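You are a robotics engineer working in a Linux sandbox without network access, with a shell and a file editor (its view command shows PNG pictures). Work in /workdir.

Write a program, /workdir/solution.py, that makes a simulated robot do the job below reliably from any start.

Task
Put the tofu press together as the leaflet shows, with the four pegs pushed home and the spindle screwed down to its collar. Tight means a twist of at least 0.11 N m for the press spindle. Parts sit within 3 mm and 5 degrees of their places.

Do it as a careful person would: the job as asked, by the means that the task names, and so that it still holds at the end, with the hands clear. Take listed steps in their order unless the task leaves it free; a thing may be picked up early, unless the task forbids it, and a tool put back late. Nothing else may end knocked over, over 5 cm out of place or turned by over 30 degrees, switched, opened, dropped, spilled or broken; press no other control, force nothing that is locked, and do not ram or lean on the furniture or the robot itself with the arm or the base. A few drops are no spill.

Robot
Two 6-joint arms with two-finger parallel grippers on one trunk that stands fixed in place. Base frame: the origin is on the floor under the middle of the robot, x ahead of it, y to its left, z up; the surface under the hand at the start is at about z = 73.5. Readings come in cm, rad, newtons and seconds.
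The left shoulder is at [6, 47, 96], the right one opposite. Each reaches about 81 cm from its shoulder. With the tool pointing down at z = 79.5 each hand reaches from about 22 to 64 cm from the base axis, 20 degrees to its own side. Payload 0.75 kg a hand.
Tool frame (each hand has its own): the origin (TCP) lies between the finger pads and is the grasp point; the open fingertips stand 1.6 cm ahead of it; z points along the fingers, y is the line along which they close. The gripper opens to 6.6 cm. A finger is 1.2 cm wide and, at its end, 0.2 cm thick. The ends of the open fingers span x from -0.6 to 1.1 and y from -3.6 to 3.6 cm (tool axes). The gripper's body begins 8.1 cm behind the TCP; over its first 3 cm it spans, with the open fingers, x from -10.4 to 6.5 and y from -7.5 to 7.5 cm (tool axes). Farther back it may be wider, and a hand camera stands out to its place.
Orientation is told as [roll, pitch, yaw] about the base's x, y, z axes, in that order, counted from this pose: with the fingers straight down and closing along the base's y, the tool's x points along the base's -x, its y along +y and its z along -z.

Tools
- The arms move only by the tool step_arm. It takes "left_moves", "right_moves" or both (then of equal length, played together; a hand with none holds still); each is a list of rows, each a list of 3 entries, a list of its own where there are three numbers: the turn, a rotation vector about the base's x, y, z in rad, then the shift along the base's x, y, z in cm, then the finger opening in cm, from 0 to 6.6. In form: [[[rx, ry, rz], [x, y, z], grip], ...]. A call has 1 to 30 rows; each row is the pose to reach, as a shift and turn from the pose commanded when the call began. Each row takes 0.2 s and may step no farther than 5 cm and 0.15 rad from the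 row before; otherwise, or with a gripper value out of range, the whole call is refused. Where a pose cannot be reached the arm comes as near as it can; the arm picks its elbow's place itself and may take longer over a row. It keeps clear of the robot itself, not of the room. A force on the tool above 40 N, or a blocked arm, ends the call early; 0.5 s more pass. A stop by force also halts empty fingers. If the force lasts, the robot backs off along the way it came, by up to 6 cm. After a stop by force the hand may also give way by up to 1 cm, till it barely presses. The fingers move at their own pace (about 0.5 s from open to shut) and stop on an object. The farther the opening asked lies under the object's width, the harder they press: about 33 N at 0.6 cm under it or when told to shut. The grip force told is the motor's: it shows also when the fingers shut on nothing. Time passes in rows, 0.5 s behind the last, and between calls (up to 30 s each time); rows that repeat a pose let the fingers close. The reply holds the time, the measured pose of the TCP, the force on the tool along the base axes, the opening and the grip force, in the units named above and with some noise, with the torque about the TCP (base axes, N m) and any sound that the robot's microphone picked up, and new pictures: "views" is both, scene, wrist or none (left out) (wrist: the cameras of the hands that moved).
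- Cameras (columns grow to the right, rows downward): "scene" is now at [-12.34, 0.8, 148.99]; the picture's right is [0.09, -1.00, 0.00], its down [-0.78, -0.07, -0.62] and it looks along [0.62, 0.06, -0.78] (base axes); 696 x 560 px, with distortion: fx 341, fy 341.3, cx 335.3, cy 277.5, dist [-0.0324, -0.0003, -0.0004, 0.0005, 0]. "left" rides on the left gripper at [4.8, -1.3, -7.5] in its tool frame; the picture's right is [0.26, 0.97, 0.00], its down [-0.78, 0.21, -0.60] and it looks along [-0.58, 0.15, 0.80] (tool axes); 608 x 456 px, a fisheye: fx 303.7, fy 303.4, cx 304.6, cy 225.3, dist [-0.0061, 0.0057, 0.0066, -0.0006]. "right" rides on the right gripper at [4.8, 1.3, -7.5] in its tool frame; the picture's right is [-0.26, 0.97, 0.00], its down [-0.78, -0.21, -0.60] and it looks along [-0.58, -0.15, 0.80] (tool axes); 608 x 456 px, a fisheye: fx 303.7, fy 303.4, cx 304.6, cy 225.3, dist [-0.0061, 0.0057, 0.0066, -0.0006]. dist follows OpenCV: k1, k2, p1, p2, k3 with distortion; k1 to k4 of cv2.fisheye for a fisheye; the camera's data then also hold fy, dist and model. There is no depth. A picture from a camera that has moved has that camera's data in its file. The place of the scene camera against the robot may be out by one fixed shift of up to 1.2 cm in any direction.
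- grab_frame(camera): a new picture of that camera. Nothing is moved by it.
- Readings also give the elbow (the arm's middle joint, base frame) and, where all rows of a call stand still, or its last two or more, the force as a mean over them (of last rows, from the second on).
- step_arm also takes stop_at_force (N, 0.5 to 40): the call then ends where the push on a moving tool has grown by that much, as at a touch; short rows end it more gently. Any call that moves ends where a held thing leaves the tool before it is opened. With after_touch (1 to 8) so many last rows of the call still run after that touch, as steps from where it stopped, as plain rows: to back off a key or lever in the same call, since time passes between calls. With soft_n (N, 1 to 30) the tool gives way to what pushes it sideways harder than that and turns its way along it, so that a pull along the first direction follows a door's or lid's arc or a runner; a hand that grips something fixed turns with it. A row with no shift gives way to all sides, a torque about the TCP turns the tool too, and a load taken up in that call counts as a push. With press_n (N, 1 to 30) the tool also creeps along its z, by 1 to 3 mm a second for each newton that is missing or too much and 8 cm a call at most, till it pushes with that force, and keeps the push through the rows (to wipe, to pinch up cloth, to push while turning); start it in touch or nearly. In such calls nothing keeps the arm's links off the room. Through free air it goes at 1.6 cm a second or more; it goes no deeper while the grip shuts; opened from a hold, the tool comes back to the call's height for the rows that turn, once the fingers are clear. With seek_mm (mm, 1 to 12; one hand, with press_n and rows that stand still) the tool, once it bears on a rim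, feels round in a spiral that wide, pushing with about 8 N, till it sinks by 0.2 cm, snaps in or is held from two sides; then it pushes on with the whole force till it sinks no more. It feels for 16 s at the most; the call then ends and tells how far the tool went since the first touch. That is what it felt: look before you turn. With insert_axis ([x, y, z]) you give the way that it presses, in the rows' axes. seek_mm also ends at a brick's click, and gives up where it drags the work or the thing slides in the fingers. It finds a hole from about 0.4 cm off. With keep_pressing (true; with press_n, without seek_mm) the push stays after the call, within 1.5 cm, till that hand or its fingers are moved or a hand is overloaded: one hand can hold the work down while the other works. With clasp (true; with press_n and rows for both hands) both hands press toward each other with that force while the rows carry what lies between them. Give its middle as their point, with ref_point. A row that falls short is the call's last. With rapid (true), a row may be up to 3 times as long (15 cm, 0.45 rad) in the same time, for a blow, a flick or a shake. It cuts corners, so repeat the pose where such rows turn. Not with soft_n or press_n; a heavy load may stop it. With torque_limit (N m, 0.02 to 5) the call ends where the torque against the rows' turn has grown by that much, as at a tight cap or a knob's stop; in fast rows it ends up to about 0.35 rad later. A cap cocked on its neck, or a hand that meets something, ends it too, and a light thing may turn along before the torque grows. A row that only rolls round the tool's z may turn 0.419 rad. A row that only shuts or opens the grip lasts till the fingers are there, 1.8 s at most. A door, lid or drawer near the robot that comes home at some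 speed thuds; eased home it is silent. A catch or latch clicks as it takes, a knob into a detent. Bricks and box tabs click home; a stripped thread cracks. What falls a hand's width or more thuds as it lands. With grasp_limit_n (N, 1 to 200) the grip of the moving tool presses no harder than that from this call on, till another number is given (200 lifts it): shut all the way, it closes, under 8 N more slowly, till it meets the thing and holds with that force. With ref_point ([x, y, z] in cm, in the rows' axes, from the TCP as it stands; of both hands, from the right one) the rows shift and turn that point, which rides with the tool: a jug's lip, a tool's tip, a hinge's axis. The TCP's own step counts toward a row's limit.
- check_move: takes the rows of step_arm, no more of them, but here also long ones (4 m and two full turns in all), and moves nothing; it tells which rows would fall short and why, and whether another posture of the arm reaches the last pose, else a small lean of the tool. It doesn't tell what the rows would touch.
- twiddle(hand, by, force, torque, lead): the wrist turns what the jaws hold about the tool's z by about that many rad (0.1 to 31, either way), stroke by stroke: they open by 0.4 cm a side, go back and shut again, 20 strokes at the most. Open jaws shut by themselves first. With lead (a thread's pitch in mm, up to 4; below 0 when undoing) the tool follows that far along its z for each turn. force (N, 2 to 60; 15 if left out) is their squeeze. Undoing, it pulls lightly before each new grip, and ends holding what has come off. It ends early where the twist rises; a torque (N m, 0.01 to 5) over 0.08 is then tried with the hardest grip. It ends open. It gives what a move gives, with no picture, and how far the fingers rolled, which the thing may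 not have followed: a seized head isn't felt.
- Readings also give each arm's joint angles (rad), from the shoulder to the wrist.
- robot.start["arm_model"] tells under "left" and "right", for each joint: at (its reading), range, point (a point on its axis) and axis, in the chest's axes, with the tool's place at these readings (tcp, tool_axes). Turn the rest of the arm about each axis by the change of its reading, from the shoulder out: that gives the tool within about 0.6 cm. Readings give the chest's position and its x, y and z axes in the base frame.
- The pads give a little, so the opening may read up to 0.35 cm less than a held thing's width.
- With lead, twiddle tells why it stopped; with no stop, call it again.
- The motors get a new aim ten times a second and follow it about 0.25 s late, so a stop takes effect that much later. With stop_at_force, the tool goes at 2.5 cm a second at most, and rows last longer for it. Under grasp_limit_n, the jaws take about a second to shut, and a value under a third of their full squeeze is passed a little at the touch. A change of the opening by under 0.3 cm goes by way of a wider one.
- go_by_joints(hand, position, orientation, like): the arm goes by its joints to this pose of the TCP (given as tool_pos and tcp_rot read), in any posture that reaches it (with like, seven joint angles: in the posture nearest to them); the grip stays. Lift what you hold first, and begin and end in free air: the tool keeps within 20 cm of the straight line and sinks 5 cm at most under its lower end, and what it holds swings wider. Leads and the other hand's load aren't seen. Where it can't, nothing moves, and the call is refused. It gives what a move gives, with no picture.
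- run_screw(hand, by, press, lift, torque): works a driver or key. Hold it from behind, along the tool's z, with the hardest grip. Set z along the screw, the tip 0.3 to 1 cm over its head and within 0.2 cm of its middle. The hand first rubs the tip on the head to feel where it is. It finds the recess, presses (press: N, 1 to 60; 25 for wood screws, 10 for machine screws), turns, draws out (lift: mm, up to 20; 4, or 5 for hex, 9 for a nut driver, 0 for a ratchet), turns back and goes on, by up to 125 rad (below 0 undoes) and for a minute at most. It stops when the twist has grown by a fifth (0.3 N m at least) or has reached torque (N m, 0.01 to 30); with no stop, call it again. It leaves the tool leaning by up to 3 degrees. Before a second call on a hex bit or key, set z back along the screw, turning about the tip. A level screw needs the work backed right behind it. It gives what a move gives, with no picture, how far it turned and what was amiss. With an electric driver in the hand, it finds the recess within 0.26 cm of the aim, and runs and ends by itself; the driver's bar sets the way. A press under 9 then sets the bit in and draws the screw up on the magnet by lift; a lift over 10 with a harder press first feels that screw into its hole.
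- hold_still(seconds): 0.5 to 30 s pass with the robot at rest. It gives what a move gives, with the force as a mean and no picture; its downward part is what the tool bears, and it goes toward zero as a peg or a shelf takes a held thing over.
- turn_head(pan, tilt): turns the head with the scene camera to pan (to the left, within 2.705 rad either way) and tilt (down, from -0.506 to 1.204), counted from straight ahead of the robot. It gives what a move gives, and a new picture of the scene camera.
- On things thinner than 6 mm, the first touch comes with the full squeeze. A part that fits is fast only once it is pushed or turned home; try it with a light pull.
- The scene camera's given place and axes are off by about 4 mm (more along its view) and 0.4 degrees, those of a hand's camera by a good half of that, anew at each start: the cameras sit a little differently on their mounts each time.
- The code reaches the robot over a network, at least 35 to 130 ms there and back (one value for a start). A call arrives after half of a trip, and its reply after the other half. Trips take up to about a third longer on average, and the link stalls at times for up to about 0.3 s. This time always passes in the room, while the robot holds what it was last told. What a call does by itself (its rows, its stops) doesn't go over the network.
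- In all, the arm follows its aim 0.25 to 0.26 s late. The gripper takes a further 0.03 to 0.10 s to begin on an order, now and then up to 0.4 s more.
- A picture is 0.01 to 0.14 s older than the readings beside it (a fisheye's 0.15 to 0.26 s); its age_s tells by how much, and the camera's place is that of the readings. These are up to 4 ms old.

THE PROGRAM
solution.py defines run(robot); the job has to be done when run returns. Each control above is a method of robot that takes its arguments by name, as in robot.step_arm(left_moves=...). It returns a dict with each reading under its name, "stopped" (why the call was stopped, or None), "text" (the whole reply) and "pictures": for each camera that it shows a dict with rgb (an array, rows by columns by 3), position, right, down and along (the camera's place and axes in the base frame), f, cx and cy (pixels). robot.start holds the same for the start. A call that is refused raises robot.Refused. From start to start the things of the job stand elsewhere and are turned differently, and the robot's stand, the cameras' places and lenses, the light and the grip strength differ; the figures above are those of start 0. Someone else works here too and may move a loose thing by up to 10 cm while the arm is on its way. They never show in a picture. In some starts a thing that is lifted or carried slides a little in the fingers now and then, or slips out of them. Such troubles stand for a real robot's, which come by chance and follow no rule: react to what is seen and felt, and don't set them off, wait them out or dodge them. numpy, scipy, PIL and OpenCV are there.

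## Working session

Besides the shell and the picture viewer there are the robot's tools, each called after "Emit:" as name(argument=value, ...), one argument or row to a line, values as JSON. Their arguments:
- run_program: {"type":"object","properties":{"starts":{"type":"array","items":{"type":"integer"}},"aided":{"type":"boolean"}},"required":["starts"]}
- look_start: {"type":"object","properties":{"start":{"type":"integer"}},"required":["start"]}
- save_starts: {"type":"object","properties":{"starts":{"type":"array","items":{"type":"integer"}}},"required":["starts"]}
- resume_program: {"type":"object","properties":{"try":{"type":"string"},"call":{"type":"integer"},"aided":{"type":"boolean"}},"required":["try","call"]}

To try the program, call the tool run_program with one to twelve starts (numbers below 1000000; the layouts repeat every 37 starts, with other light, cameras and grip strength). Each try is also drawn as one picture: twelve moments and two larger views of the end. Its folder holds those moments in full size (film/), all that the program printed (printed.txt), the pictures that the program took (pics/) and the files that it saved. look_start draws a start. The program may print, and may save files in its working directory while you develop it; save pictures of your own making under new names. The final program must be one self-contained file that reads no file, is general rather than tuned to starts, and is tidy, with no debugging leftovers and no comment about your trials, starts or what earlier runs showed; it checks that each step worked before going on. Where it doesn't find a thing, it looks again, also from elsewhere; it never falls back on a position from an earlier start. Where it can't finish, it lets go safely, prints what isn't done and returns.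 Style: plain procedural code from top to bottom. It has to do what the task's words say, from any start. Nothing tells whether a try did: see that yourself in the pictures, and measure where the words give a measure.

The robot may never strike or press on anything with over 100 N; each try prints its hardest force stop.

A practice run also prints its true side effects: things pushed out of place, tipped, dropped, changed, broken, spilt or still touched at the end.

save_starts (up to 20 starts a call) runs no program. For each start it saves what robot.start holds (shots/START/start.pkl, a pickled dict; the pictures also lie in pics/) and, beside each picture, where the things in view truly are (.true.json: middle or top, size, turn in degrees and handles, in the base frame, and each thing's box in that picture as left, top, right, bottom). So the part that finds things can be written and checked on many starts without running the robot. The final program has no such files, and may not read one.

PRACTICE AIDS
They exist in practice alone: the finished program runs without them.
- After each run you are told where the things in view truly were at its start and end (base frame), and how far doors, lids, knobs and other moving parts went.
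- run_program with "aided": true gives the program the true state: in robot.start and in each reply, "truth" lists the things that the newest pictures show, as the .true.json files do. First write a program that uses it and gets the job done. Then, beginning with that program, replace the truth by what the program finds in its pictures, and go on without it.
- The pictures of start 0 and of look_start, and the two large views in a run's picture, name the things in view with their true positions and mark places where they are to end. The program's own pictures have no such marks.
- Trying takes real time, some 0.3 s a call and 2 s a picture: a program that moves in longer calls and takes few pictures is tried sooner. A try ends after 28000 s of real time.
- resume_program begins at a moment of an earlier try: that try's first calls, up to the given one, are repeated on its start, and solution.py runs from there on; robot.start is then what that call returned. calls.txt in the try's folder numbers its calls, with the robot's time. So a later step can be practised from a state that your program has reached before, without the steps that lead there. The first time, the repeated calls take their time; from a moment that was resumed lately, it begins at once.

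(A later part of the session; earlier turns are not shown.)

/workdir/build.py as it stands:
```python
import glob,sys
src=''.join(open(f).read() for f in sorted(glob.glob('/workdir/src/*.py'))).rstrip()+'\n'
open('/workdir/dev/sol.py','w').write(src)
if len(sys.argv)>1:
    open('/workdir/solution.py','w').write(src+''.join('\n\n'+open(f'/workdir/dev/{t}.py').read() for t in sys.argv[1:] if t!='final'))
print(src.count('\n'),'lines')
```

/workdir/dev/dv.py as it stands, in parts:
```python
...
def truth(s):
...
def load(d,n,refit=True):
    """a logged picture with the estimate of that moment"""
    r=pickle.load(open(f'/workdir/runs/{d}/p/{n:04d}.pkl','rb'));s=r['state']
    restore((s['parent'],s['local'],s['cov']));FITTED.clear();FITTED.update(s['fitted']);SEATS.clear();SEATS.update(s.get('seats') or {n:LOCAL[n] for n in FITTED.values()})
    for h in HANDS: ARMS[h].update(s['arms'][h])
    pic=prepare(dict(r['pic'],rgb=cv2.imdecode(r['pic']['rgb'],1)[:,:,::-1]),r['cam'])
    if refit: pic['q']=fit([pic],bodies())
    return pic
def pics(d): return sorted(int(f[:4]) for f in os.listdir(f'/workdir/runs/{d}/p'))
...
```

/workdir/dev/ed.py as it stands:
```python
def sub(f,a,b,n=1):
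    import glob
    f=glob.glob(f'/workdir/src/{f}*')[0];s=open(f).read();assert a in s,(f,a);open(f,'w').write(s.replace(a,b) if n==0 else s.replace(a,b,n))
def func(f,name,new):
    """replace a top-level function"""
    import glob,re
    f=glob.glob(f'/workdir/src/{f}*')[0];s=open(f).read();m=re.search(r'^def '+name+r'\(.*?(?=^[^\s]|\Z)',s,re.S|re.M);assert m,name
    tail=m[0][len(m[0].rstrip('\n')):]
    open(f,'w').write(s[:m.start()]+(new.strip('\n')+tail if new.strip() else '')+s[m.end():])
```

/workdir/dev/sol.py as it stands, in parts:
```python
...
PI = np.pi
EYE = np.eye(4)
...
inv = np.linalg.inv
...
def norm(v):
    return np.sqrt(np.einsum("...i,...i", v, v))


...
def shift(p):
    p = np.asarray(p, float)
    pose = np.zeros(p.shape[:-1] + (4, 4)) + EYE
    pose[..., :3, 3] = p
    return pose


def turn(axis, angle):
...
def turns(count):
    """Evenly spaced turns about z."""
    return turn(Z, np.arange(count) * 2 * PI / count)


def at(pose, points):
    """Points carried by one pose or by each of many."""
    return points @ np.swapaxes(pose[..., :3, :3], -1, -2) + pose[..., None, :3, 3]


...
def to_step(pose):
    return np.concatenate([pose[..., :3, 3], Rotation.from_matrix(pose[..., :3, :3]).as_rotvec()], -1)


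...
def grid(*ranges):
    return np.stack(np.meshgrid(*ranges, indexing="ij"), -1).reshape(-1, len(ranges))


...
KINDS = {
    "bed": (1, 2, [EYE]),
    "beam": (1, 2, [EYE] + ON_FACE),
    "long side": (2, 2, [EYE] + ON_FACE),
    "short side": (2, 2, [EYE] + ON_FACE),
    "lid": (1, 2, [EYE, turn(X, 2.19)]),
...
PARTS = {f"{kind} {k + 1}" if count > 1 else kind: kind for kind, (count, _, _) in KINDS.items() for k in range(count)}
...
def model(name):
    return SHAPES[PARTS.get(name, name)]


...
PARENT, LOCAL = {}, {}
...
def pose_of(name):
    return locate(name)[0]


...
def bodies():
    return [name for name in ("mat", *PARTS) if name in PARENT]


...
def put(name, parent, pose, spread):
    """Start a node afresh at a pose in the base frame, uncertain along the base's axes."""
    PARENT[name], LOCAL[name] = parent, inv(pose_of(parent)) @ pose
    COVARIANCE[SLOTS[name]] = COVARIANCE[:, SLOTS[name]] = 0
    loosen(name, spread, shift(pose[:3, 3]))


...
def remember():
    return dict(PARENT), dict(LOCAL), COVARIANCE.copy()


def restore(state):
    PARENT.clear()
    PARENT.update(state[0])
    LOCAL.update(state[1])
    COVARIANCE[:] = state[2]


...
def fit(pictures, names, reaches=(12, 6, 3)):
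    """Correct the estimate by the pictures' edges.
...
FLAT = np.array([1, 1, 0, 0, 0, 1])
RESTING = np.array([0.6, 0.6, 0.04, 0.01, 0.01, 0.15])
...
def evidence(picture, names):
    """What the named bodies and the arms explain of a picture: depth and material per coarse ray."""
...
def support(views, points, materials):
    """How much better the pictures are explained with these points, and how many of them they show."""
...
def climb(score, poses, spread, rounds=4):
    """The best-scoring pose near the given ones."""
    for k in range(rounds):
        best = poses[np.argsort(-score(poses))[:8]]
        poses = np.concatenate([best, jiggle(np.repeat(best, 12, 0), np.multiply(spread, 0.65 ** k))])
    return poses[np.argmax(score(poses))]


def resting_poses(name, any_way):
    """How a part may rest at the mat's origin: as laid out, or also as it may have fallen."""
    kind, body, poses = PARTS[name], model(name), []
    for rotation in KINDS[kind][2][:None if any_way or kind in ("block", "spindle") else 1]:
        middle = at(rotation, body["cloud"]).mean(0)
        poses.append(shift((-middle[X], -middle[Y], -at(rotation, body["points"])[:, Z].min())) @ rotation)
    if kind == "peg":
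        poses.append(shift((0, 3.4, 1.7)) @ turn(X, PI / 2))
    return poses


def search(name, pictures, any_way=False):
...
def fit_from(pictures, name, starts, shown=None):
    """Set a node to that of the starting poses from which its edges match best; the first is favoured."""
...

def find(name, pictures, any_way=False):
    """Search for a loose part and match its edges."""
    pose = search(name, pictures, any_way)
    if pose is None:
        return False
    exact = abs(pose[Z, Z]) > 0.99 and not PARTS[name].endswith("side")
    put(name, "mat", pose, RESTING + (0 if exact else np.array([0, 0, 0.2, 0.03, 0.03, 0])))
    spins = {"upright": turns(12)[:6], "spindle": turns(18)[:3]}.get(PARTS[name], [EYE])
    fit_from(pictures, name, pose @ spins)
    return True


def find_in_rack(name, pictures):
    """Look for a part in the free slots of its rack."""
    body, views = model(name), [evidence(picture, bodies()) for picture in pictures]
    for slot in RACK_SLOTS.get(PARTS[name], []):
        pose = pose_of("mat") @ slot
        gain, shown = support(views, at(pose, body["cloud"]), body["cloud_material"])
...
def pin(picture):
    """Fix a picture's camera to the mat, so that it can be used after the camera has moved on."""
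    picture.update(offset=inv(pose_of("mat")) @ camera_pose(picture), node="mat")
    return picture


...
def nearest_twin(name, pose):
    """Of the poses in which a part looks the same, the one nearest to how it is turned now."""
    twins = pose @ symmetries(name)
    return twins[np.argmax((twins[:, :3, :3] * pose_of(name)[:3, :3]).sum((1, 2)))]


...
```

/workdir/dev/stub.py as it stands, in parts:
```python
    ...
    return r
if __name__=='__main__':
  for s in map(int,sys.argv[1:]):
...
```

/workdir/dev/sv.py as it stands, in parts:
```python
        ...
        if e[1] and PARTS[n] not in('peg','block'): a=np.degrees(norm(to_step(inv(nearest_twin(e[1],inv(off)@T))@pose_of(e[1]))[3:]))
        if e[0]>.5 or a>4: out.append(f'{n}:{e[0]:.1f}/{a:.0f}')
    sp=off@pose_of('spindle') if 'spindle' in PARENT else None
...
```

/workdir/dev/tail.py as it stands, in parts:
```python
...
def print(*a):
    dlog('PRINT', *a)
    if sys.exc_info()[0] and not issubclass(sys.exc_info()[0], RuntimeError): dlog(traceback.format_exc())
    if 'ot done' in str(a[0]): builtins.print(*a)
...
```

View /workdir/dev/a.png

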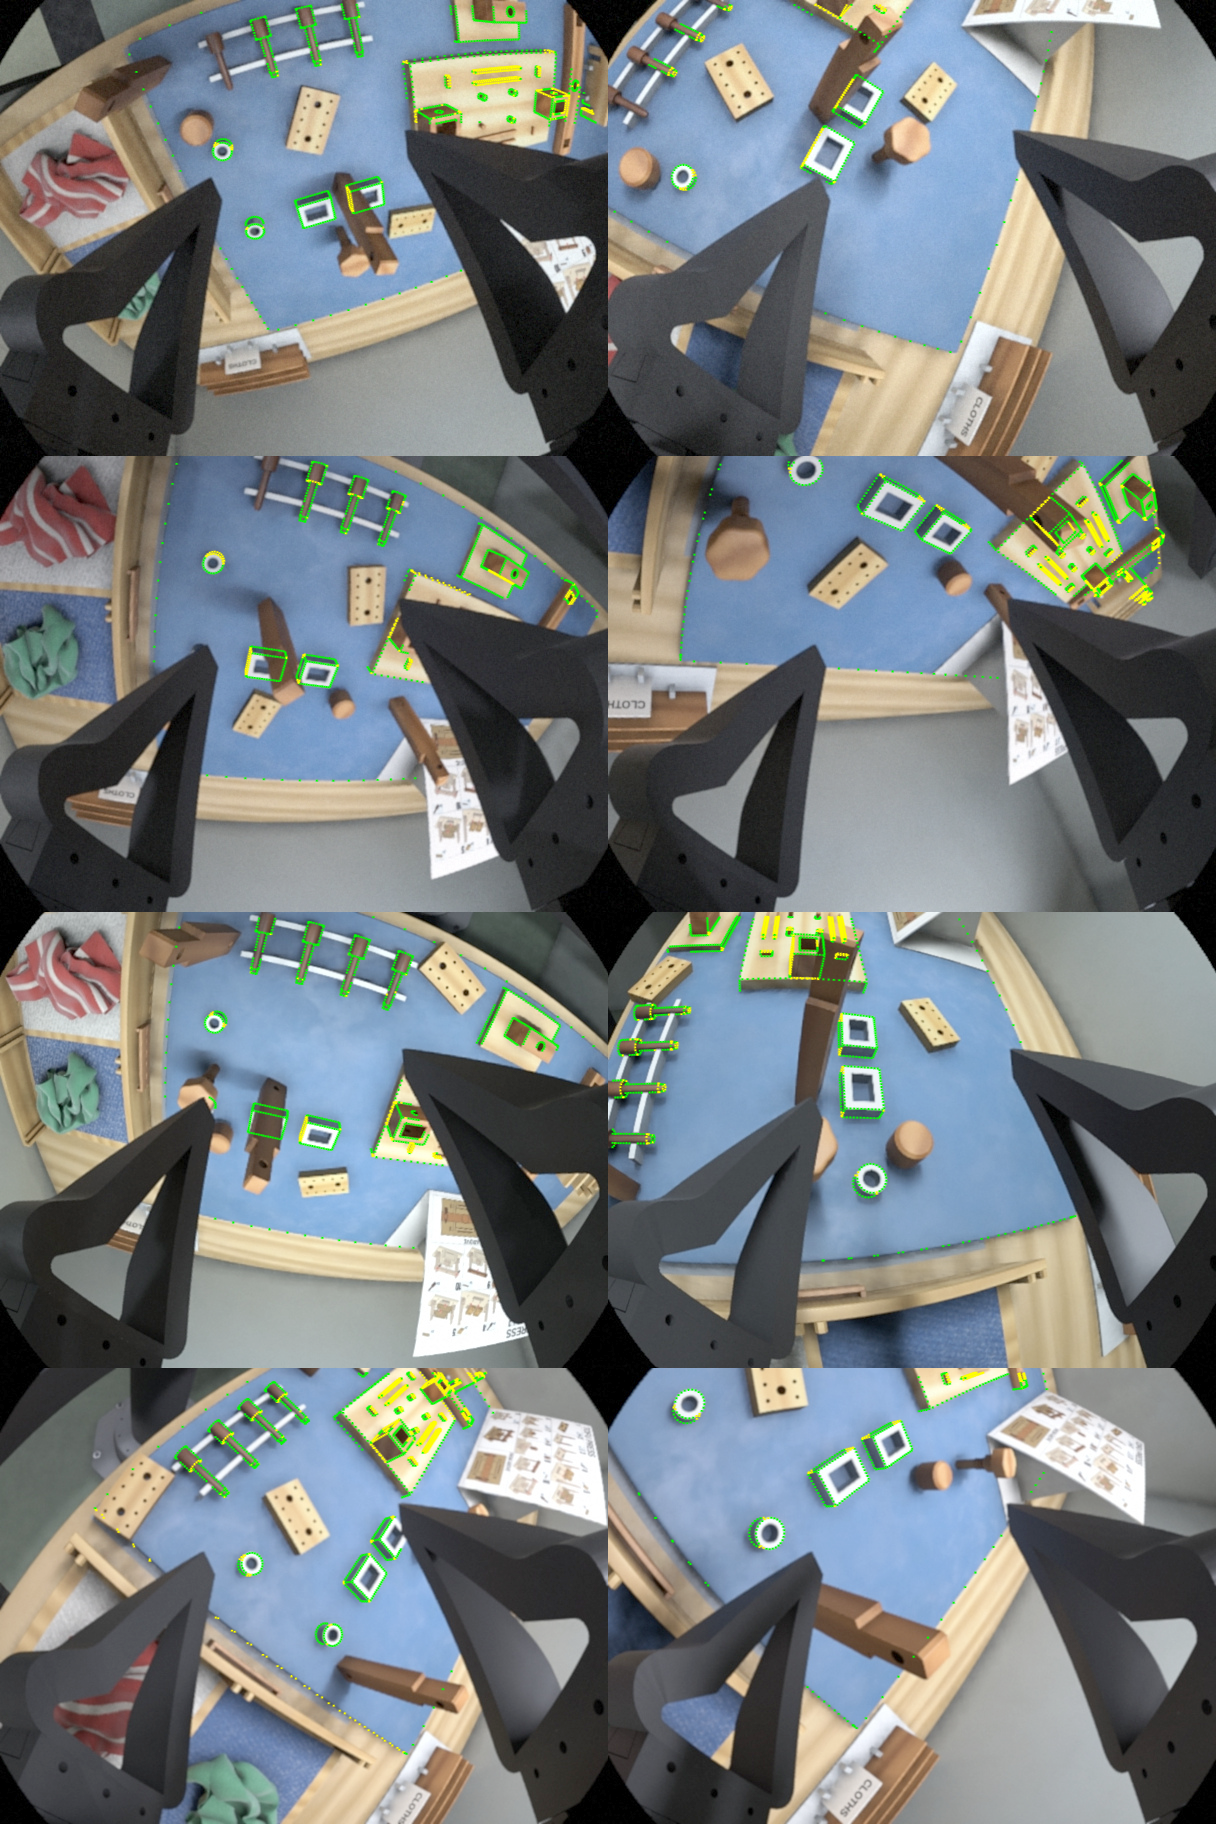

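```bash
cd /workdir/dev; cat > sv2.py <<'E'
"""offline search on saved survey pictures"""
from dv import *
import glob
def survey_pics(d):
    ns=pics(d)[3:8];out=[]
    for n in ns:
        p=load(d,n);out.append(pin(p))
    return out
def runs(g='0*'):
    o=[]
    for d in sorted(glob.glob('/workdir/runs/'+g)):
        d=os.path.basename(d)
        if os.path.isdir(f'/workdir/runs/{d}/p') and pics(d)[:8]==[3,6,9,13,16,19,22,25]: o.append(d)
    return o
def report(d):
    s=int(d.split('start')[-1]);tr=truth(s);off=tr['mat']@inv(pose_of('mat'));out=[]
    for n,T in tr.items():
        if n in('mat','bed','beam'):continue
        c=at(T,model(n)['cloud']).mean(0)
        e=min([(norm(at(off@pose_of(m),model(m)['cloud']).mean(0)-c),m) for m in PARTS if m in PARENT and PARTS[m]==PARTS[n]]+[(99,None)])
        a=0
        if e[1] and PARTS[n] not in('peg','block'): a=np.degrees(norm(to_step(inv(nearest_twin(e[1],inv(off)@T))@pose_of(e[1]))[3:]))
        if e[0]>.5 or a>4: out.append(f'{n}:{e[0]:.1f}/{a:.0f}')
    sp=off@pose_of('spindle') if 'spindle' in PARENT else None
    return sp,f"{d} L{s%37} missing {[n for n in PARTS if n not in PARENT]} {out} spindle {None if sp is None else (sp[:3,3].round(1),float(sp[2,2].round(2)))}"
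if __name__=='__main__': print(runs())
E
python sv2.py; ls ../runs
```

```text
['007_start0', '007_start10', '007_start2', '007_start7', '009_start40', '009_start43', '009_start44', '009_start47', '009_start77', '009_start81', '009_start82', '009_start84', '011_start42', '011_start49', '011_start53', '011_start55', '011_start56', '011_start58', '011_start60', '011_start63', '011_start66', '012_start0', '012_start1', '012_start11', '012_start13', '012_start14', '012_start15', '012_start17', '012_start2', '012_start20', '012_start22', '012_start9']
003_start0
004_start0
005_start1
005_start2
005_start5
005_start6
006_start0
006_start2
006_start3
006_start5
007_start0
007_start10
007_start2
007_start7
008_start2
009_start40
009_start43
009_start44
009_start47
009_start77
009_start81
009_start82
009_start84
010_start117
010_start154
010_start43
010_start6
010_start80
011_start41
011_start42
011_start49
011_start53
011_start55
011_start56
011_start58
011_start60
011_start63
011_start66
012_start0
012_start1
012_start11
012_start13
012_start14
012_start15
012_start17
012_start2
012_start20
012_start22
012_start9
```

```bash
cd /workdir/dev; cat > e_tmp.py <<'E'
from ed import *
func('45','resting_poses','''
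def resting_poses(name, any_way):
    """How a part may rest at the mat's origin: as laid out, or also as it may have fallen."""
    kind, body, poses = PARTS[name], model(name), []
    for rotation in KINDS[kind][2][:None if any_way else 1]:
        middle = at(rotation, body["cloud"]).mean(0)
        poses.append(shift((-middle[X], -middle[Y], -at(rotation, body["points"])[:, Z].min())) @ rotation)
    if kind == "peg":
        poses.append(shift((0, 3.4, 1.7)) @ turn(X, PI / 2))
    return poses
''')
func('45','search','''
def search(name, pictures, any_way):
    """A few poses on the mat at which a part explains colours that the others leave, and how well it does."""
    body, mat = model(name), pose_of("mat")
    views = [evidence(picture, [other for other in bodies() if other != name]) for picture in pictures]

    def score(poses, count=160):
        return support(views, at(poses, body["cloud"][:count]), body["cloud_material"][:count])[0]

    spots, found = mat @ shift(grid(np.arange(-30, 32, 0.9), np.arange(-48, 49, 0.9), [0])), []
    for rest in resting_poses(name, any_way):
        spun = at(turns(16) @ rest, body["cloud"][:16, None])[:, 0] * [0.4, 0.4, 1]
        likely = spots[np.argsort(-support(views, at(spots, spun), body["cloud_material"][:16])[0])[:400]]
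        headings = turns(20)[:20 // min(KINDS[PARTS[name]][1], 20) if rest[Z, Z] > 0.99 else 20]
        poses = (likely[:, None] @ headings @ rest).reshape(-1, 4, 4)
        poses = poses[np.argsort(-score(poses, 30))]
        for _ in range(4):
            if len(poses):
                near = norm((poses - poses[0])[:, :3, 3]) < 2.5
                found.append(climb(score, poses[near][:60], RESTING * FLAT))
                poses = poses[~near]
    least = 0.1 + (0.15 + score(pose_of(name)) if name in PARENT else 0)
    return [(pose, gain) for pose, gain in zip(found, score(np.array(found))) if gain > least]
''')
func('45','find','''
def find(name, pictures, any_way=False):
    """Search for a loose part by its colours, and take the pose at which its edges match best."""
    before, best = remember(), (0, remember())
    spins = {"upright": turns(12)[:6], "spindle": turns(18)[:3]}.get(PARTS[name], [EYE])
    for pose, gain in search(name, pictures, any_way):
        exact = abs(pose[Z, Z]) > 0.99 and not PARTS[name].endswith("side")
        put(name, "mat", pose, RESTING + (0 if exact else np.array([0, 0, 0.2, 0.03, 0.03, 0])))
        quality = fit_from(pictures, name, pose @ spins)
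        TRACE.append((name,pose[:3,3].round(1),round(gain,2),round(quality,2)))
        if quality > 0.4 and quality ** 2 * gain > best[0]:
            best = (quality ** 2 * gain, remember())
        restore(before)
    restore(best[1])
    return best[0] > 0
TRACE=[]
''')
E
python e_tmp.py; cd ..; python build.py; cd dev; cat > sv3.py <<'E'
from sv2 import *
for d in runs(sys.argv[1]):
    P=survey_pics(d);t=time.time();TRACE.clear()
    names=[n for n in PARTS if n not in PARENT]
    for n in names: find_in_rack(n,P) or find(n,P)
    fit(P,bodies())
    print(report(d)[1],f'{time.time()-t:.0f}s')
    print('   ',' | '.join(n[:2]+' '+' '.join(f'{g}/{q}' for m,p,g,q in TRACE if m==n) for n in names),flush=True)
E
python sv3.py '012*' > s1.txt & python sv3.py '011*' > s2.txt; wait; cat s1.txt s2.txt
```

```text
2224 lines
012_start0 L0 missing [] [] spindle (array([ 58.5, -33. ,  74.7]), 1.0) 6s
    up 2.7100000381469727/0.65 2.5799999237060547/0.73 0.2800000011920929/0.21 0.3100000023841858/0.18 | up 2.700000047683716/0.64 0.2800000011920929/0.21 0.3100000023841858/0.17 0.2800000011920929/0.22 | sl 2.640000104904175/0.82 1.6299999952316284/0.79 2.509999990463257/0.82 1.5/0.79 | sl 1.6399999856948853/0.79 1.3300000429153442/0.33 1.3300000429153442/0.46 1.2999999523162842/0.32 | sp 1.8600000143051147/0.69 1.7999999523162842/0.72 0.10000000149011612/0.31 | bl 2.3299999237060547/0.69 0.1899999976158142/0.37 0.1899999976158142/0.39 0.1899999976158142/0.4
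012_start1 L1 missing [] [] spindle (array([ 62.8, -24.1,  74.8]), 1.0) 6s
    up 2.4800000190734863/0.72 0.3400000035762787/0.29 0.550000011920929/0.72 2.2899999618530273/0.68 | up 0.33000001311302185/0.3 0.550000011920929/0.72 0.5400000214576721/0.68 | sl 3.4100000858306885/0.81 3.1700000762939453/0.79 3.180000066757202/0.79 3.3399999141693115/0.81 | sl 3.190000057220459/0.78 3.059999942779541/0.79 3.0199999809265137/0.78 0.18000000715255737/0.49 | sp 1.840000033378601/0.74 0.5/0.27 1.7999999523162842/0.72 0.14000000059604645/0.41 | bl 2.7300000190734863/0.7 0.27000001072883606/0.42 0.17000000178813934/0.21 0.23999999463558197/0.34 | pe 
012_start11 L11 missing [] [] spindle (array([ 65.4, -37.9,  74.7]), 1.0) 6s
    up 2.3299999237060547/0.76 0.9399999976158142/0.35 1.0499999523162842/0.79 0.9200000166893005/0.36 | up 0.949999988079071/0.35 1.0499999523162842/0.77 0.9599999785423279/0.35 0.41999998688697815/0.22 | sl 2.819999933242798/0.8 2.569999933242798/0.83 2.3299999237060547/0.6 2.5899999141693115/0.83 | sl 2.5799999237060547/0.83 2.5799999237060547/0.83 0.36000001430511475/0.27 0.27000001072883606/0.3 | sp 1.350000023841858/0.72 0.9300000071525574/0.36 1.350000023841858/0.7 | bl 2.5899999141693115/0.65
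012_start13 L13 missing [] [] spindle (array([ 60. , -40.5,  74.7]), 1.0) 7s
    up 1.399999976158142/0.7 1.340000033378601/0.63 1.399999976158142/0.7 1.1399999856948853/0.38 | up 1.3300000429153442/0.63 0.38999998569488525/0.25 0.4099999964237213/0.26 0.5600000023841858/0.23 | sl 3.299999952316284/0.77 2.690000057220459/0.78 3.2699999809265137/0.77 2.4700000286102295/0.78 | sl 2.690000057220459/0.78 2.640000104904175/0.78 2.2899999618530273/0.78 2.549999952316284/0.78 | sp 0.7599999904632568/0.3 1.0/0.61 0.949999988079071/0.64 0.4399999976158142/0.27 | bl 1.7300000190734863/0.54 0.30000001192092896/0.31 0.3100000023841858/0.3 0.30000001192092896/0.29
012_start14 L14 missing [] [] spindle (array([ 59.6, -28.6,  74.7]), 1.0) 6s
    up 2.5399999618530273/0.73 2.380000114440918/0.76 1.1100000143051147/0.22 0.23999999463558197/0.23 | up 2.5399999618530273/0.73 1.090000033378601/0.24 2.450000047683716/0.72 0.10999999940395355/0.25 | sl 3.4800000190734863/0.81 2.740000009536743/0.83 3.3299999237060547/0.81 3.369999885559082/0.81 | sl 2.740000009536743/0.83 2.5/0.83 2.700000047683716/0.83 2.7200000286102295/0.83 | sp 2.1600000858306885/0.67 2.0999999046325684/0.67 | bl 1.6399999856948853/0.75 0.12999999523162842/0.39 0.12999999523162842/0.35 0.14000000059604645/0.26
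012_start15 L15 missing [] ['peg 4:5.0/0'] spindle (array([ 62.5, -39.6,  74.7]), 1.0) 6s
    up 2.549999952316284/0.68 1.7300000190734863/0.72 | up 1.7400000095367432/0.72 | sl 2.819999933242798/0.8 2.359999895095825/0.8 2.740000009536743/0.8 2.75/0.8 | sl 2.359999895095825/0.8 2.2300000190734863/0.8 2.309999942779541/0.8 1.690000057220459/0.34 | sp 1.2999999523162842/0.65 1.1699999570846558/0.66 | bl 2.369999885559082/0.7 0.20999999344348907/0.47 0.1899999976158142/0.46 2.3399999141693115/0.69 | pe 0.25/0.5 0.23000000417232513/0.31 0.23000000417232513/0.35 0.20999999344348907/0.33 0.18000000715255737/0.34 0.1899999976158142/0.31 0.1899999976158142/0.36 0.12999999523162842/0.04
012_start17 L17 missing [] [] spindle (array([ 66.2, -37.7,  74.7]), 1.0) 6s
    up 2.880000114440918/0.71 1.8600000143051147/0.7 2.880000114440918/0.71 1.840000033378601/0.71 | up 1.8300000429153442/0.71 1.809999942779541/0.7 0.10999999940395355/0.19 1.659999966621399/0.7 | sl 2.880000114440918/0.81 2.549999952316284/0.82 2.880000114440918/0.81 2.25/0.82 | sl 2.5299999713897705/0.82 2.490000009536743/0.82 2.3399999141693115/0.82 0.41999998688697815/0.28 | sp 1.4600000381469727/0.7 0.38999998569488525/0.25 1.0099999904632568/0.67 | bl 2.2899999618530273/0.75 0.1899999976158142/0.31 0.11999999731779099/0.43
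012_start2 L2 missing [] [] spindle (array([ 61. , -12.9,  74.8]), 1.0) 6s
    up 3.240000009536743/0.68 1.2300000190734863/0.73 1.1299999952316284/0.74 0.6299999952316284/0.24 | up 1.2000000476837158/0.74 1.1799999475479126/0.74 0.6299999952316284/0.38 0.23000000417232513/0.17 | sl 3.3399999141693115/0.8 3.0/0.8 3.1500000953674316/0.8 3.1600000858306885/0.8 | sl 3.0/0.8 2.3399999141693115/0.79 2.9600000381469727/0.8 2.359999895095825/0.34 | sp 2.5299999713897705/0.72 0.5400000214576721/0.27 2.490000009536743/0.71 | bl 2.359999895095825/0.75 2.3399999141693115/0.76 0.23999999463558197/0.43 0.23999999463558197/0.45
012_start20 L20 missing [] [] spindle (array([ 64.4, -13.2,  74.8]), 1.0) 5s
    up 2.8499999046325684/0.69 0.9700000286102295/0.7 0.49000000953674316/0.32 | up 0.9800000190734863/0.7 0.47999998927116394/0.29 0.8899999856948853/0.68 | sl 3.5999999046325684/0.82 2.640000104904175/0.8 3.5399999618530273/0.82 2.630000114440918/0.8 | sl 2.6500000953674316/0.8 2.359999895095825/0.8 2.25/0.8 2.619999885559082/0.8 | sp 2.3499999046325684/0.71 0.33000001311302185/0.2 0.11999999731779099/0.38 0.10999999940395355/0.39 | bl 2.140000104904175/0.74 0.28999999165534973/0.39 0.28999999165534973/0.37 0.2800000011920929/0.46
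012_start22 L22 missing [] [] spindle (array([ 67.5, -34.9,  74.7]), 1.0) 6s
    up 2.4100000858306885/0.7 2.0899999141693115/0.75 2.049999952316284/0.73 0.8600000143051147/0.27 | up 2.0899999141693115/0.75 2.0399999618530273/0.73 0.8199999928474426/0.27 0.12999999523162842/0.23 | sl 3.0999999046325684/0.82 2.5899999141693115/0.82 2.950000047683716/0.82 2.569999933242798/0.82 | sl 2.5899999141693115/0.82 2.4200000762939453/0.82 2.490000009536743/0.82 1.7200000286102295/0.32 | sp 1.190000057220459/0.69 0.5299999713897705/0.25 1.159999966621399/0.7 | bl 1.3899999856948853/0.75 1.3600000143051147/0.76
012_start9 L9 missing [] [] spindle (array([ 52.9, -34.5,  74.8]), 1.0) 6s
    up 2.6700000762939453/0.77 1.5099999904632568/0.75 0.5600000023841858/0.33 0.550000011920929/0.33 | up 1.5099999904632568/0.75 0.5600000023841858/0.36 0.5099999904632568/0.35 1.4199999570846558/0.75 | sl 4.059999942779541/0.81 3.180000066757202/0.77 4.059999942779541/0.81 3.359999895095825/0.4 | sl 3.2100000381469727/0.77 3.1600000858306885/0.77 3.059999942779541/0.77 0.28999999165534973/0.27 | sp 2.200000047683716/0.71 0.6100000143051147/0.27 0.12999999523162842/0.37 | bl 2.009999990463257/0.77 1.940000057220459/0.77 0.27000001072883606/0.3 0.2800000011920929/0.32
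011_start42 L5 missing [] [] spindle (array([ 64.6, -26.1,  74.8]), 1.0) 6s
    up 2.240000009536743/0.75 1.340000033378601/0.7 1.090000033378601/0.2 0.47999998927116394/0.26 | up 1.340000033378601/0.69 0.4699999988079071/0.25 0.47999998927116394/0.22 1.3200000524520874/0.7 | sl 2.940000057220459/0.79 2.369999885559082/0.81 1.9600000381469727/0.35 2.5199999809265137/0.62 | sl 2.369999885559082/0.81 2.190000057220459/0.81 2.3399999141693115/0.81 2.240000009536743/0.81 | sp 1.9800000190734863/0.75 1.9700000286102295/0.73 | bl 2.2200000286102295/0.76 0.20000000298023224/0.36 0.20000000298023224/0.37
011_start49 L12 missing [] [] spindle (array([ 45.8, -17.8,  74.8]), 1.0) 6s
    up 2.890000104904175/0.74 2.2799999713897705/0.7 2.0199999809265137/0.68 0.8600000143051147/0.22 | up 2.2899999618530273/0.71 2.049999952316284/0.66 0.8500000238418579/0.22 0.550000011920929/0.32 | sl 3.759999990463257/0.73 3.4800000190734863/0.8 3.7100000381469727/0.73 3.4600000381469727/0.8 | sl 3.75/0.73 3.759999990463257/0.73 2.7300000190734863/0.25 2.75/0.23 | sp 2.549999952316284/0.72 0.30000001192092896/0.27 | bl 1.690000057220459/0.68 0.27000001072883606/0.33 0.25999999046325684/0.42 0.23999999463558197/0.28
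011_start53 L16 missing [] [] spindle (array([ 38.6, -37.1,  74.7]), 1.0) 6s
    up 2.640000104904175/0.76 1.5099999904632568/0.77 1.0/0.28 0.30000001192092896/0.18 | up 1.5/0.77 1.0/0.27 0.17000000178813934/0.22 1.0/0.29 | sl 3.450000047683716/0.8 2.8299999237060547/0.83 3.380000114440918/0.8 3.0399999618530273/0.8 | sl 2.819999933242798/0.83 2.809999942779541/0.83 2.2699999809265137/0.83 0.36000001430511475/0.25 | sp 1.809999942779541/0.71 0.5699999928474426/0.27 1.6799999475479126/0.67 0.11999999731779099/0.34 | bl 2.549999952316284/0.74 0.2199999988079071/0.42 2.5199999809265137/0.74 0.17000000178813934/0.44
011_start55 L18 missing [] [] spindle (array([66.5, -4.6, 74.8]), 1.0) 6s
    up 2.3399999141693115/0.73 0.8799999952316284/0.72 0.6299999952316284/0.3 0.3400000035762787/0.3 | up 0.8999999761581421/0.75 0.6299999952316284/0.27 0.3499999940395355/0.29 0.6200000047683716/0.28 | sl 2.700000047683716/0.76 2.549999952316284/0.79 2.509999990463257/0.78 2.5299999713897705/0.75 | sl 2.690000057220459/0.75 2.5399999618530273/0.75 2.6700000762939453/0.76 2.630000114440918/0.75 | sp 2.2100000381469727/0.71 | bl 2.390000104904175/0.76 0.23999999463558197/0.41 0.23000000417232513/0.41 0.23000000417232513/0.41
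011_start56 L19 missing [] [] spindle (array([ 70.3, -27.1,  74.7]), 1.0) 5s
    up 2.059999942779541/0.73 1.5199999809265137/0.4 1.9900000095367432/0.73 1.9800000190734863/0.4 | up 1.5299999713897705/0.46 1.5299999713897705/0.66 | sl 2.5399999618530273/0.79 2.0999999046325684/0.76 2.4600000381469727/0.79 2.5299999713897705/0.79 | sl 2.0899999141693115/0.77 1.8799999952316284/0.76 1.9800000190734863/0.76 0.15000000596046448/0.2 | sp 1.9299999475479126/0.7 1.899999976158142/0.7 1.8600000143051147/0.7 0.1599999964237213/0.29 | bl 2.6500000953674316/0.8 0.3799999952316284/0.34 0.3799999952316284/0.26 0.3799999952316284/0.31
011_start58 L21 missing [] [] spindle (array([ 53. , -37. ,  74.7]), 1.0) 6s
    up 1.8200000524520874/0.74 1.3700000047683716/0.76 1.7899999618530273/0.74 1.340000033378601/0.76 | up 1.3700000047683716/0.76 1.2999999523162842/0.78 0.6399999856948853/0.21 0.27000001072883606/0.24 | sl 2.450000047683716/0.79 2.1600000858306885/0.82 2.1600000858306885/0.82 2.450000047683716/0.79 | sl 2.1600000858306885/0.82 2.0399999618530273/0.82 1.7899999618530273/0.56 2.0799999237060547/0.82 | sp 1.5499999523162842/0.67 1.5299999713897705/0.67 | bl 2.190000057220459/0.78 2.0899999141693115/0.79 0.12999999523162842/0.32 | pe 
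011_start60 L23 missing [] [] spindle (array([ 51.6, -35.4,  74.7]), 1.0) 5s
    up 1.8799999952316284/0.71 1.5299999713897705/0.73 1.3700000047683716/0.54 1.7799999713897705/0.71 | up 1.5399999618530273/0.75 1.4800000190734863/0.75 0.4300000071525574/0.32 | sl 4.119999885559082/0.81 3.2100000381469727/0.8 3.740000009536743/0.8 4.0/0.8 | sl 3.2200000286102295/0.8 3.0299999713897705/0.8 3.0899999141693115/0.8 3.0399999618530273/0.8 | sp 1.2799999713897705/0.73 0.10000000149011612/0.39 | bl 2.390000104904175/0.68 0.1899999976158142/0.39 0.18000000715255737/0.38
011_start63 L26 missing [] [] spindle (array([ 71.1, -12.3,  74.8]), 1.0) 5s
    up 2.4200000762939453/0.73 1.8899999856948853/0.67 0.15000000596046448/0.22 2.359999895095825/0.72 | up 1.8899999856948853/0.67 0.5899999737739563/0.19 1.5099999904632568/0.67 | sl 3.7699999809265137/0.82 2.859999895095825/0.82 3.2799999713897705/0.82 3.7799999713897705/0.82 | sl 2.869999885559082/0.82 2.8299999237060547/0.82 2.7200000286102295/0.82 2.5/0.81 | sp 1.6100000143051147/0.73 | bl 2.9000000953674316/0.77 0.20999999344348907/0.41 0.20999999344348907/0.27 | pe 
011_start66 L29 missing [] [] spindle (array([ 65. , -37.5,  74.7]), 1.0) 6s
    up 1.6200000047683716/0.75 1.5099999904632568/0.7 1.590000033378601/0.75 0.5199999809265137/0.25 | up 1.5299999713897705/0.68 0.5199999809265137/0.26 1.3899999856948853/0.62 0.550000011920929/0.24 | sl 3.0399999618530273/0.82 3.0199999809265137/0.82 2.930000066757202/0.82 1.6399999856948853/0.77 | sl 1.6399999856948853/0.77 1.6200000047683716/0.77 1.3300000429153442/0.26 1.309999942779541/0.33 | sp 1.7300000190734863/0.68 1.7200000286102295/0.69 1.5199999809265137/0.69 | bl 2.549999952316284/0.75 0.1899999976158142/0.42 0.18000000715255737/0.3 0.1599999964237213/0.4
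```

```bash
cd /workdir/runs; grep -h -i -E "slipped|thud|left the|no longer where|has moved" 009*/log.txt 010*/log.txt 011*/log.txt /dev/null -H | cut -c1-200 | head -50; grep -H END 009*/log.txt 010*/log.txt 011*/log.txt | cut -c1-80
```

```text
011_start42/log.txt: 613  777.3 TEXT stopped in row 9 (left hand): the held thing left the tool; the commanded pose is now the measured one
011_start42/log.txt: 613  777.3 PRINT lid: the lid has slipped out of the left hand
011_start42/log.txt: 680  879.6 PRINT lid: the lid is no longer where it was
011_start53/log.txt: 276  348.1 TEXT stopped in row 8 (left hand): the held thing left the tool; the commanded pose is now the measured one
011_start53/log.txt: 276  348.1 PRINT lower right peg: the peg has slipped out of the left hand
011_start58/log.txt: 355  469.9 PRINT left slat: the slat has moved
011_start60/log.txt: 362  437.9 PRINT right slat: the spindle is no longer where it was
009_start40/log.txt: 557  554.8 END 5 wall 1853 cpu 46
009_start43/log.txt: 623  700.6 END 6 wall 2265 cpu 46
009_start44/log.txt: 334  321.4 END 2 wall 1138 cpu 22
009_start47/log.txt: 549  614.6 END 6 wall 1821 cpu 43
009_start77/log.txt: 328  342.6 END 2 wall 1197 cpu 44
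009_start81/log.txt: 472  466.6 END 3 wall 1456 cpu 27
009_start82/log.txt: 566  576.5 END 8 wall 1874 cpu 38
009_start84/log.txt: 107  125.9 END 1 wall 349 cpu 12
011_start41/log.txt: 161  271.2 END 1 wall 735 cpu 47
011_start42/log.txt:1614 2001.0 END 15 wall 6424 cpu 197
011_start49/log.txt:1595 2001.9 END 15 wall 6442 cpu 185
011_start53/log.txt: 461  626.9 END 1 wall 2407 cpu 125
011_start55/log.txt:1861 2001.4 END 9 wall 6876 cpu 182
011_start56/log.txt:1472 1983.0 END 16 wall 5867 cpu 170
011_start58/log.txt:1520 2000.8 END 15 wall 5803 cpu 172
011_start60/log.txt: 364  476.7 END 5 wall 1513 cpu 99
011_start63/log.txt: 613  750.2 END 5 wall 2252 cpu 95
011_start66/log.txt: 347  498.9 END 3 wall 1550 cpu 110grep: 010*/log.txt: No such file or directory
grep: 010*/log.txt: No such file or directory
```

```bash
cd /workdir/dev; cat lg; W=210 ./lg 011_start42 595 700 | cut -c1-210 | grep -v "settle\|glide" | head -70; echo; W=200 ./lg 011_start53 262 330 | grep -v "settle\|glide" | head -40
```

```text
#!/bin/bash
# lg run from to [grep]
awk -v a=$2 -v b=$3 '$1>=a && $1<=b' /workdir/runs/$1/log.txt | grep -E "${4:-.}" | tr -s ' ' | sed 's/\[ /[/g; s/ \]/]/g; s/, /,/g; s/ M\[[^]]*\]//; s/ w[0-9.]* mis/ mis/' | cut -c1-${W:-170}
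 595 749.0 LOOK lr 0.3s bed:229/0.79 short side 1:57/0.80 short side 2:115/0.75 bed [-6.88 -3.8 101.24] mis[-0.09 -0.03 0.][-0.1 0.5 0.1]
 600 753.0 REGAIN short side 2 True
 600 753.0 LOOK lr 0.7s bed:340/0.77 short side 1:76/0.74 short side 2:136/0.78 peg 4:9/0.48 bed [-6.88 -3.81 101.2] mis[-0.03 -0.02 0.02][-0. 0. -0.]
 600 753.0 JOB fit_part lid
 602 763.2 reach_for.travel l n34 e[0.3 -0.06 0.29] F[1.6,-1.1,4.5] w5.78
 604 764.0 LOOK l 0.1s bed:96/0.70 lid:146/0.79 bed [-6.86 -3.8 101.17] 
 608 767.4 LOOK l 0.1s bed:66/0.62 lid:139/0.78 bed [-6.86 -3.79 101.17] 
 610 769.7 GRIP left lid w 2.75 2.8 at [-1.86 0. 4.77] z [-0.5 0. -0.87] tilt 29 off [0.13 -0. -0.13 0. 0. -0.]
 612 775.0 travel.travel r n17 e[-0.22 -0.12 0.64] F[3.1,3.0,4.5] w6.59
 613 777.3 TEXT stopped in row 9 (left hand): the held thing left the tool; the commanded pose is now the measured one
 613 777.3 PRINT lid: the lid has slipped out of the left hand
 614 781.6 survey.travel l n18 e[-0.29 -0.3 2.72] F[3.0,-2.5,4.4] w6.59
 615 782.9 survey.travel r n3 e[0.23 0.02 0.] F[0.6,-1.6,4.7] w6.59
 617 783.7 LOOK s 0.1s bed:66/0.78 bed [-6.86 -3.81 101.16] 
 618 786.8 look_at.travel l n11 e[-0.21 0.82 0.22] F[-18.9,1.1,-5.4] w6.59
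 620 787.6 LOOK l 0.1s bed:60/0.81 bed [-6.87 -3.81 101.15] 
 621 790.0 look_at.travel r n8 e[-0.16 -0.02 -0.26] F[-10.9,-2.2,-4.2] w6.59
 623 790.8 LOOK r 0.1s bed:81/0.81 bed [-6.87 -3.81 101.11] 
 624 794.3 look_at.travel r n13 e[-0.03 -0.05 -0.48] F[-14.4,0.1,-1.4] w6.59
 626 795.2 LOOK r 0.1s bed:78/0.79 bed [-6.87 -3.8 101.09] 
 627 798.0 look_at.travel l n10 e[-0.02 0.78 -0.31] F[11.5,-3.7,0.0] w6.59
 629 798.9 LOOK l 0.1s bed:124/0.81 bed [-6.88 -3.81 101.15] 
 629 798.9 SURVEY 2.4s {'mat': [56.3,2.5,74.6,1.0],'bed': [49.4,-1.3,74.6,1.0],'beam': [40.8,18.9,74.6,1.0],'long side 1': [54.4,-0.3,76.6,1.0],'long side 2': [44.5,-2.3,76.6,1.0],'short side 1': [48.1,5.1,76.6
 630 806.0 reach_for.travel l n22 e[-0.45 0.8 -0.84] F[-7.0,11.5,2.4] w5.78
 632 806.8 LOOK l 0.1s bed:81/0.60 lid:153/0.79 bed [-6.87 -3.81 101.14] 
 637 811.6 LOOK l 0.1s bed:56/0.53 lid:140/0.79 bed [-6.87 -3.81 101.12] 
 640 814.8 GRIP left lid w 2.75 2.8 at [-1.86 0. 4.77] z [-0.5 0. -0.87] tilt 29 off [-0.06 -0. -0.02 0. -0. -0.]
 642 818.7 fit_part.travel l n10 e[0. 0.2 -0.64] F[-17.6,18.0,-2.9] mis[0.27 -0.07 6.39][-0.5 -0.9 0.2]
 643 823.2 watch.travel r n18 e[0.19 0.04 0.05] F[2.3,0.4,3.7] mis[0.23 -0.14 6.4][-0.4 -0.8 0.2]
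 646 824.0 REGAIN lid True
 646 824.0 LOOK lr 0.8s bed:190/0.75 lid:286/0.73 bed [-6.87 -3.81 101.18] mis[0.27 -0.25 6.5][-0.5 -1.1 0.2]
 653 831.6 REGAIN lid True
 653 831.6 LOOK lr 0.8s bed:191/0.76 lid:281/0.73 slat 1:15/0.44 bed [-6.87 -3.81 101.2] mis[-0.36 0.05 4.93][0. 4.6 0.]
 660 842.2 REGAIN short side 1 True
 660 842.2 REGAIN lid True
 660 842.2 LOOK lr 1.0s bed:181/0.73 lid:304/0.75 bed [-6.87 -3.81 101.16] mis[-0.23 -0.24 6.33][-1. 3.7 -0.4]
 660 842.2 PRINT lid: the left arm cannot reach
 664 853.0 travel.travel r n22 e[-0.6 -0.37 0.32] F[-0.7,0.3,-6.2] mis[1.95 0.82 4.48][1.9 -1.9 0.2]
 665 855.2 put_down.travel l n8 e[0.28 -0.53 -0.12] F[5.8,-9.1,-0.6] w2.73
 667 856.0 REGAIN lid True
 667 856.0 LOOK l 0.5s bed:62/0.75 lid:123/0.77 bed [-6.86 -3.81 101.33] 
 675 865.4 REGAIN lid True
 675 865.4 LOOK lr 0.6s bed:69/0.76 lid:214/0.79 bed [-6.86 -3.77 101.29] 
 675 865.4 PRINT lid: the grasp does not suit yet
 677 872.8 travel.travel l n23 e[0.54 -0.32 3.09] F[5.2,-2.4,7.1] w6.59
 678 878.8 reach_for.travel r n27 e[-0.09 -0.44 -0.75] F[-11.1,-10.5,1.1] w6.59
 680 879.6 REGAIN lid False
 680 879.6 LOOK r 0.4s lid:176/0.16 bed [-6.86 -3.77 101.29] 
 680 879.6 PRINT lid: the lid is no longer where it was
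 681 881.4 survey.travel l n3 e[0.06 -0.06 0.69] F[4.4,-3.9,6.8] w6.59
 682 887.4 survey.travel r n27 e[-0.27 -0.05 0.53] F[3.8,1.9,5.8] w6.59
 684 888.2 LOOK s 0.2s bed:61/0.79 bed [-6.86 -3.8 101.24] 
 685 894.4 look_at.travel l n26 e[-1.05 1.04 -0.42] F[1.6,0.2,4.6] w6.59
 687 895.2 LOOK l 0.1s bed:97/0.79 bed [-6.85 -3.81 101.12] 
 688 898.4 look_at.travel r n11 e[-0.03 -0.23 -0.94] F[-16.6,2.8,-4.1] w6.59
 690 899.2 LOOK r 0.1s bed:46/0.82 bed [-6.86 -3.81 101.06] 
 691 901.7 look_at.travel r n8 e[-0.11 -0.01 -0.62] F[-19.2,-3.9,-6.0] w6.59
 693 902.5 LOOK r 0.1s bed:64/0.83 bed [-6.86 -3.81 101.09] 
 694 906.6 look_at.travel l n16 e[0.36 0.99 -0.76] F[-9.0,3.3,-0.1] w6.59
 696 907.4 LOOK l 0.1s bed:125/0.82 bed [-6.87 -3.82 101.13] 
 696 907.4 SURVEY 2.7s {'mat': [56.3,2.5,74.6,1.0],'bed': [49.4,-1.3,74.6,1.0],'beam': [40.8,18.9,74.7,1.0],'long side 1': [54.4,-0.3,76.6,1.0],'long side 2': [44.4,-2.4,76.6,1.0],'short side 1': [48.0,5.1,76.6
 697 913.5 reach_for.travel r n16 e[0.09 -0.11 0.1] F[1.4,1.9,3.3] w6.59
 699 914.3 LOOK r 0.1s bed:85/0.77 lid:184/0.74 bed [-6.87 -3.81 101.17] 

 263 322.6 REGAIN bed False
 263 322.6 REGAIN upright 1 True
 263 322.6 LOOK lr 0.9s bed:207/0.42 peg 3:38/0.53 bed [-8.4 -0.46 90.22] mis[0.47 0.09 0.85][0.4 0.1 -0.6]
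 267 325.9 REGAIN bed False
 267 325.9 LOOK lr 0.6s bed:203/0.31 peg 3:27/0.52 bed [-8.33 -0.66 90.95] mis[0.52 0.16 0.6][1. -0.4 -0.5]
 268 331.1 push_home.rub l n19 e[-0.39 -0.31 -0.36] F[-9.0,11.0,3.3] mis[0.52 0.1 0.55][0.1 -0.5 -0.3]
 272 333.0 REGAIN bed False
 272 333.0 REGAIN peg 3 True
 272 333.0 LOOK lr 3.4s bed:215/0.34 peg 3:28/0.61 bed [-8.25 -0.74 91.4] mis[-0.33 0.1 0.68][0.8 7.6 -0.2]
 273 341.2 push_home.rub l n19 e[-0.05 -0.29 3.48] F[-0.5,-0.2,-0.8] mis[-3.4 1.26 0.94][0. 1. 0.7]
 273 341.2 PRINT lower right peg: the left arm cannot reach
 276 348.1 TEXT stopped in row 8 (left hand): the held thing left the tool; the commanded pose is now the measured one
 276 348.1 PRINT lower right peg: the peg has slipped out of the left hand
 277 354.6 reach_for.travel r n16 e[0.39 0.35 0.74] F[5.4,3.3,-4.5] w3.77
 279 355.4 LOOK r 0.1s peg 1:44/0.84 peg 2:64/0.79 bed [-8.25 -0.74 91.4] 
 283 359.1 LOOK r 0.1s peg 1:31/0.82 peg 2:66/0.75 bed [-8.26 -0.75 91.39] 
 286 362.3 GRIP right peg 2 w 0.64 0.8 at [0.54 -0. 3.] z [-0.98 0. 0.17] tilt 9 off [-0.07 0. -0.06 -0. -0. 0.]
 288 369.8 travel.travel l n24 e[0.51 -0.38 1.5] F[4.8,-2.3,5.7] w6.61
 289 375.4 hand_over.travel r n25 e[0.46 -0.34 -0.66] F[5.3,3.0,-6.7] w0.64
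 290 379.9 reach_for.travel l n19 e[2.22 1.39 0.37] F[-9.7,9.2,2.2] w4.61
 293 380.7 REGAIN bed False
 293 380.7 REGAIN beam False
 293 380.7 REGAIN upright 1 False
 293 380.7 REGAIN upright 2 True
 293 380.7 REGAIN slat 2 True
 293 380.7 REGAIN peg 2 True
 293 380.7 LOOK lr 2.3s bed:466/0.17 beam:40/0.30 upright 1:143/0.12 slat 2:141/0.49 peg 1:15/0.77 peg 2:62/0.77 peg 4:13/0.46 bed [-8.26 -0.74 91.39] 
 299 387.8 REGAIN bed False
 299 387.8 REGAIN beam False
 299 387.8 REGAIN upright 1 False
 299 387.8 LOOK lr 1.5s mat:61/0.40 bed:413/0.18 beam:39/0.39 upright 1:109/0.07 upright 2:12/0.16 peg 1:31/0.76 peg 2:71/0.77 peg 4:13/0.16 bed [-8.26 -0.75 91.37] 
 302 393.5 GRIP left peg 2 w 1.42 1.6 at [-0.4 -0.23 6.64] z [0.81 0.47 -0.34] tilt 71 off [-0.01 -0. 0.23 0. -0. -0.]
 305 402.9 fit_part.travel l n25 e[-0.29 1.26 0.08] F[-5.1,15.4,13.6] mis[0.13 -1.03 7.51][2. -1.8 -0.6]
 306 408.4 watch.travel r n23 e[-0.1 0.55 0.54] F[-5.1,-1.9,4.8] mis[0.1 -0.82 7.57][2.5 -1.5 -0.4]
 309 409.3 REGAIN bed False
 309 409.3 REGAIN beam False
 309 409.3 REGAIN short side 2 False
 309 409.3 REGAIN lid False
 309 409.3 REGAIN upright 1 False
 309 409.3 REGAIN upright 2 False
```

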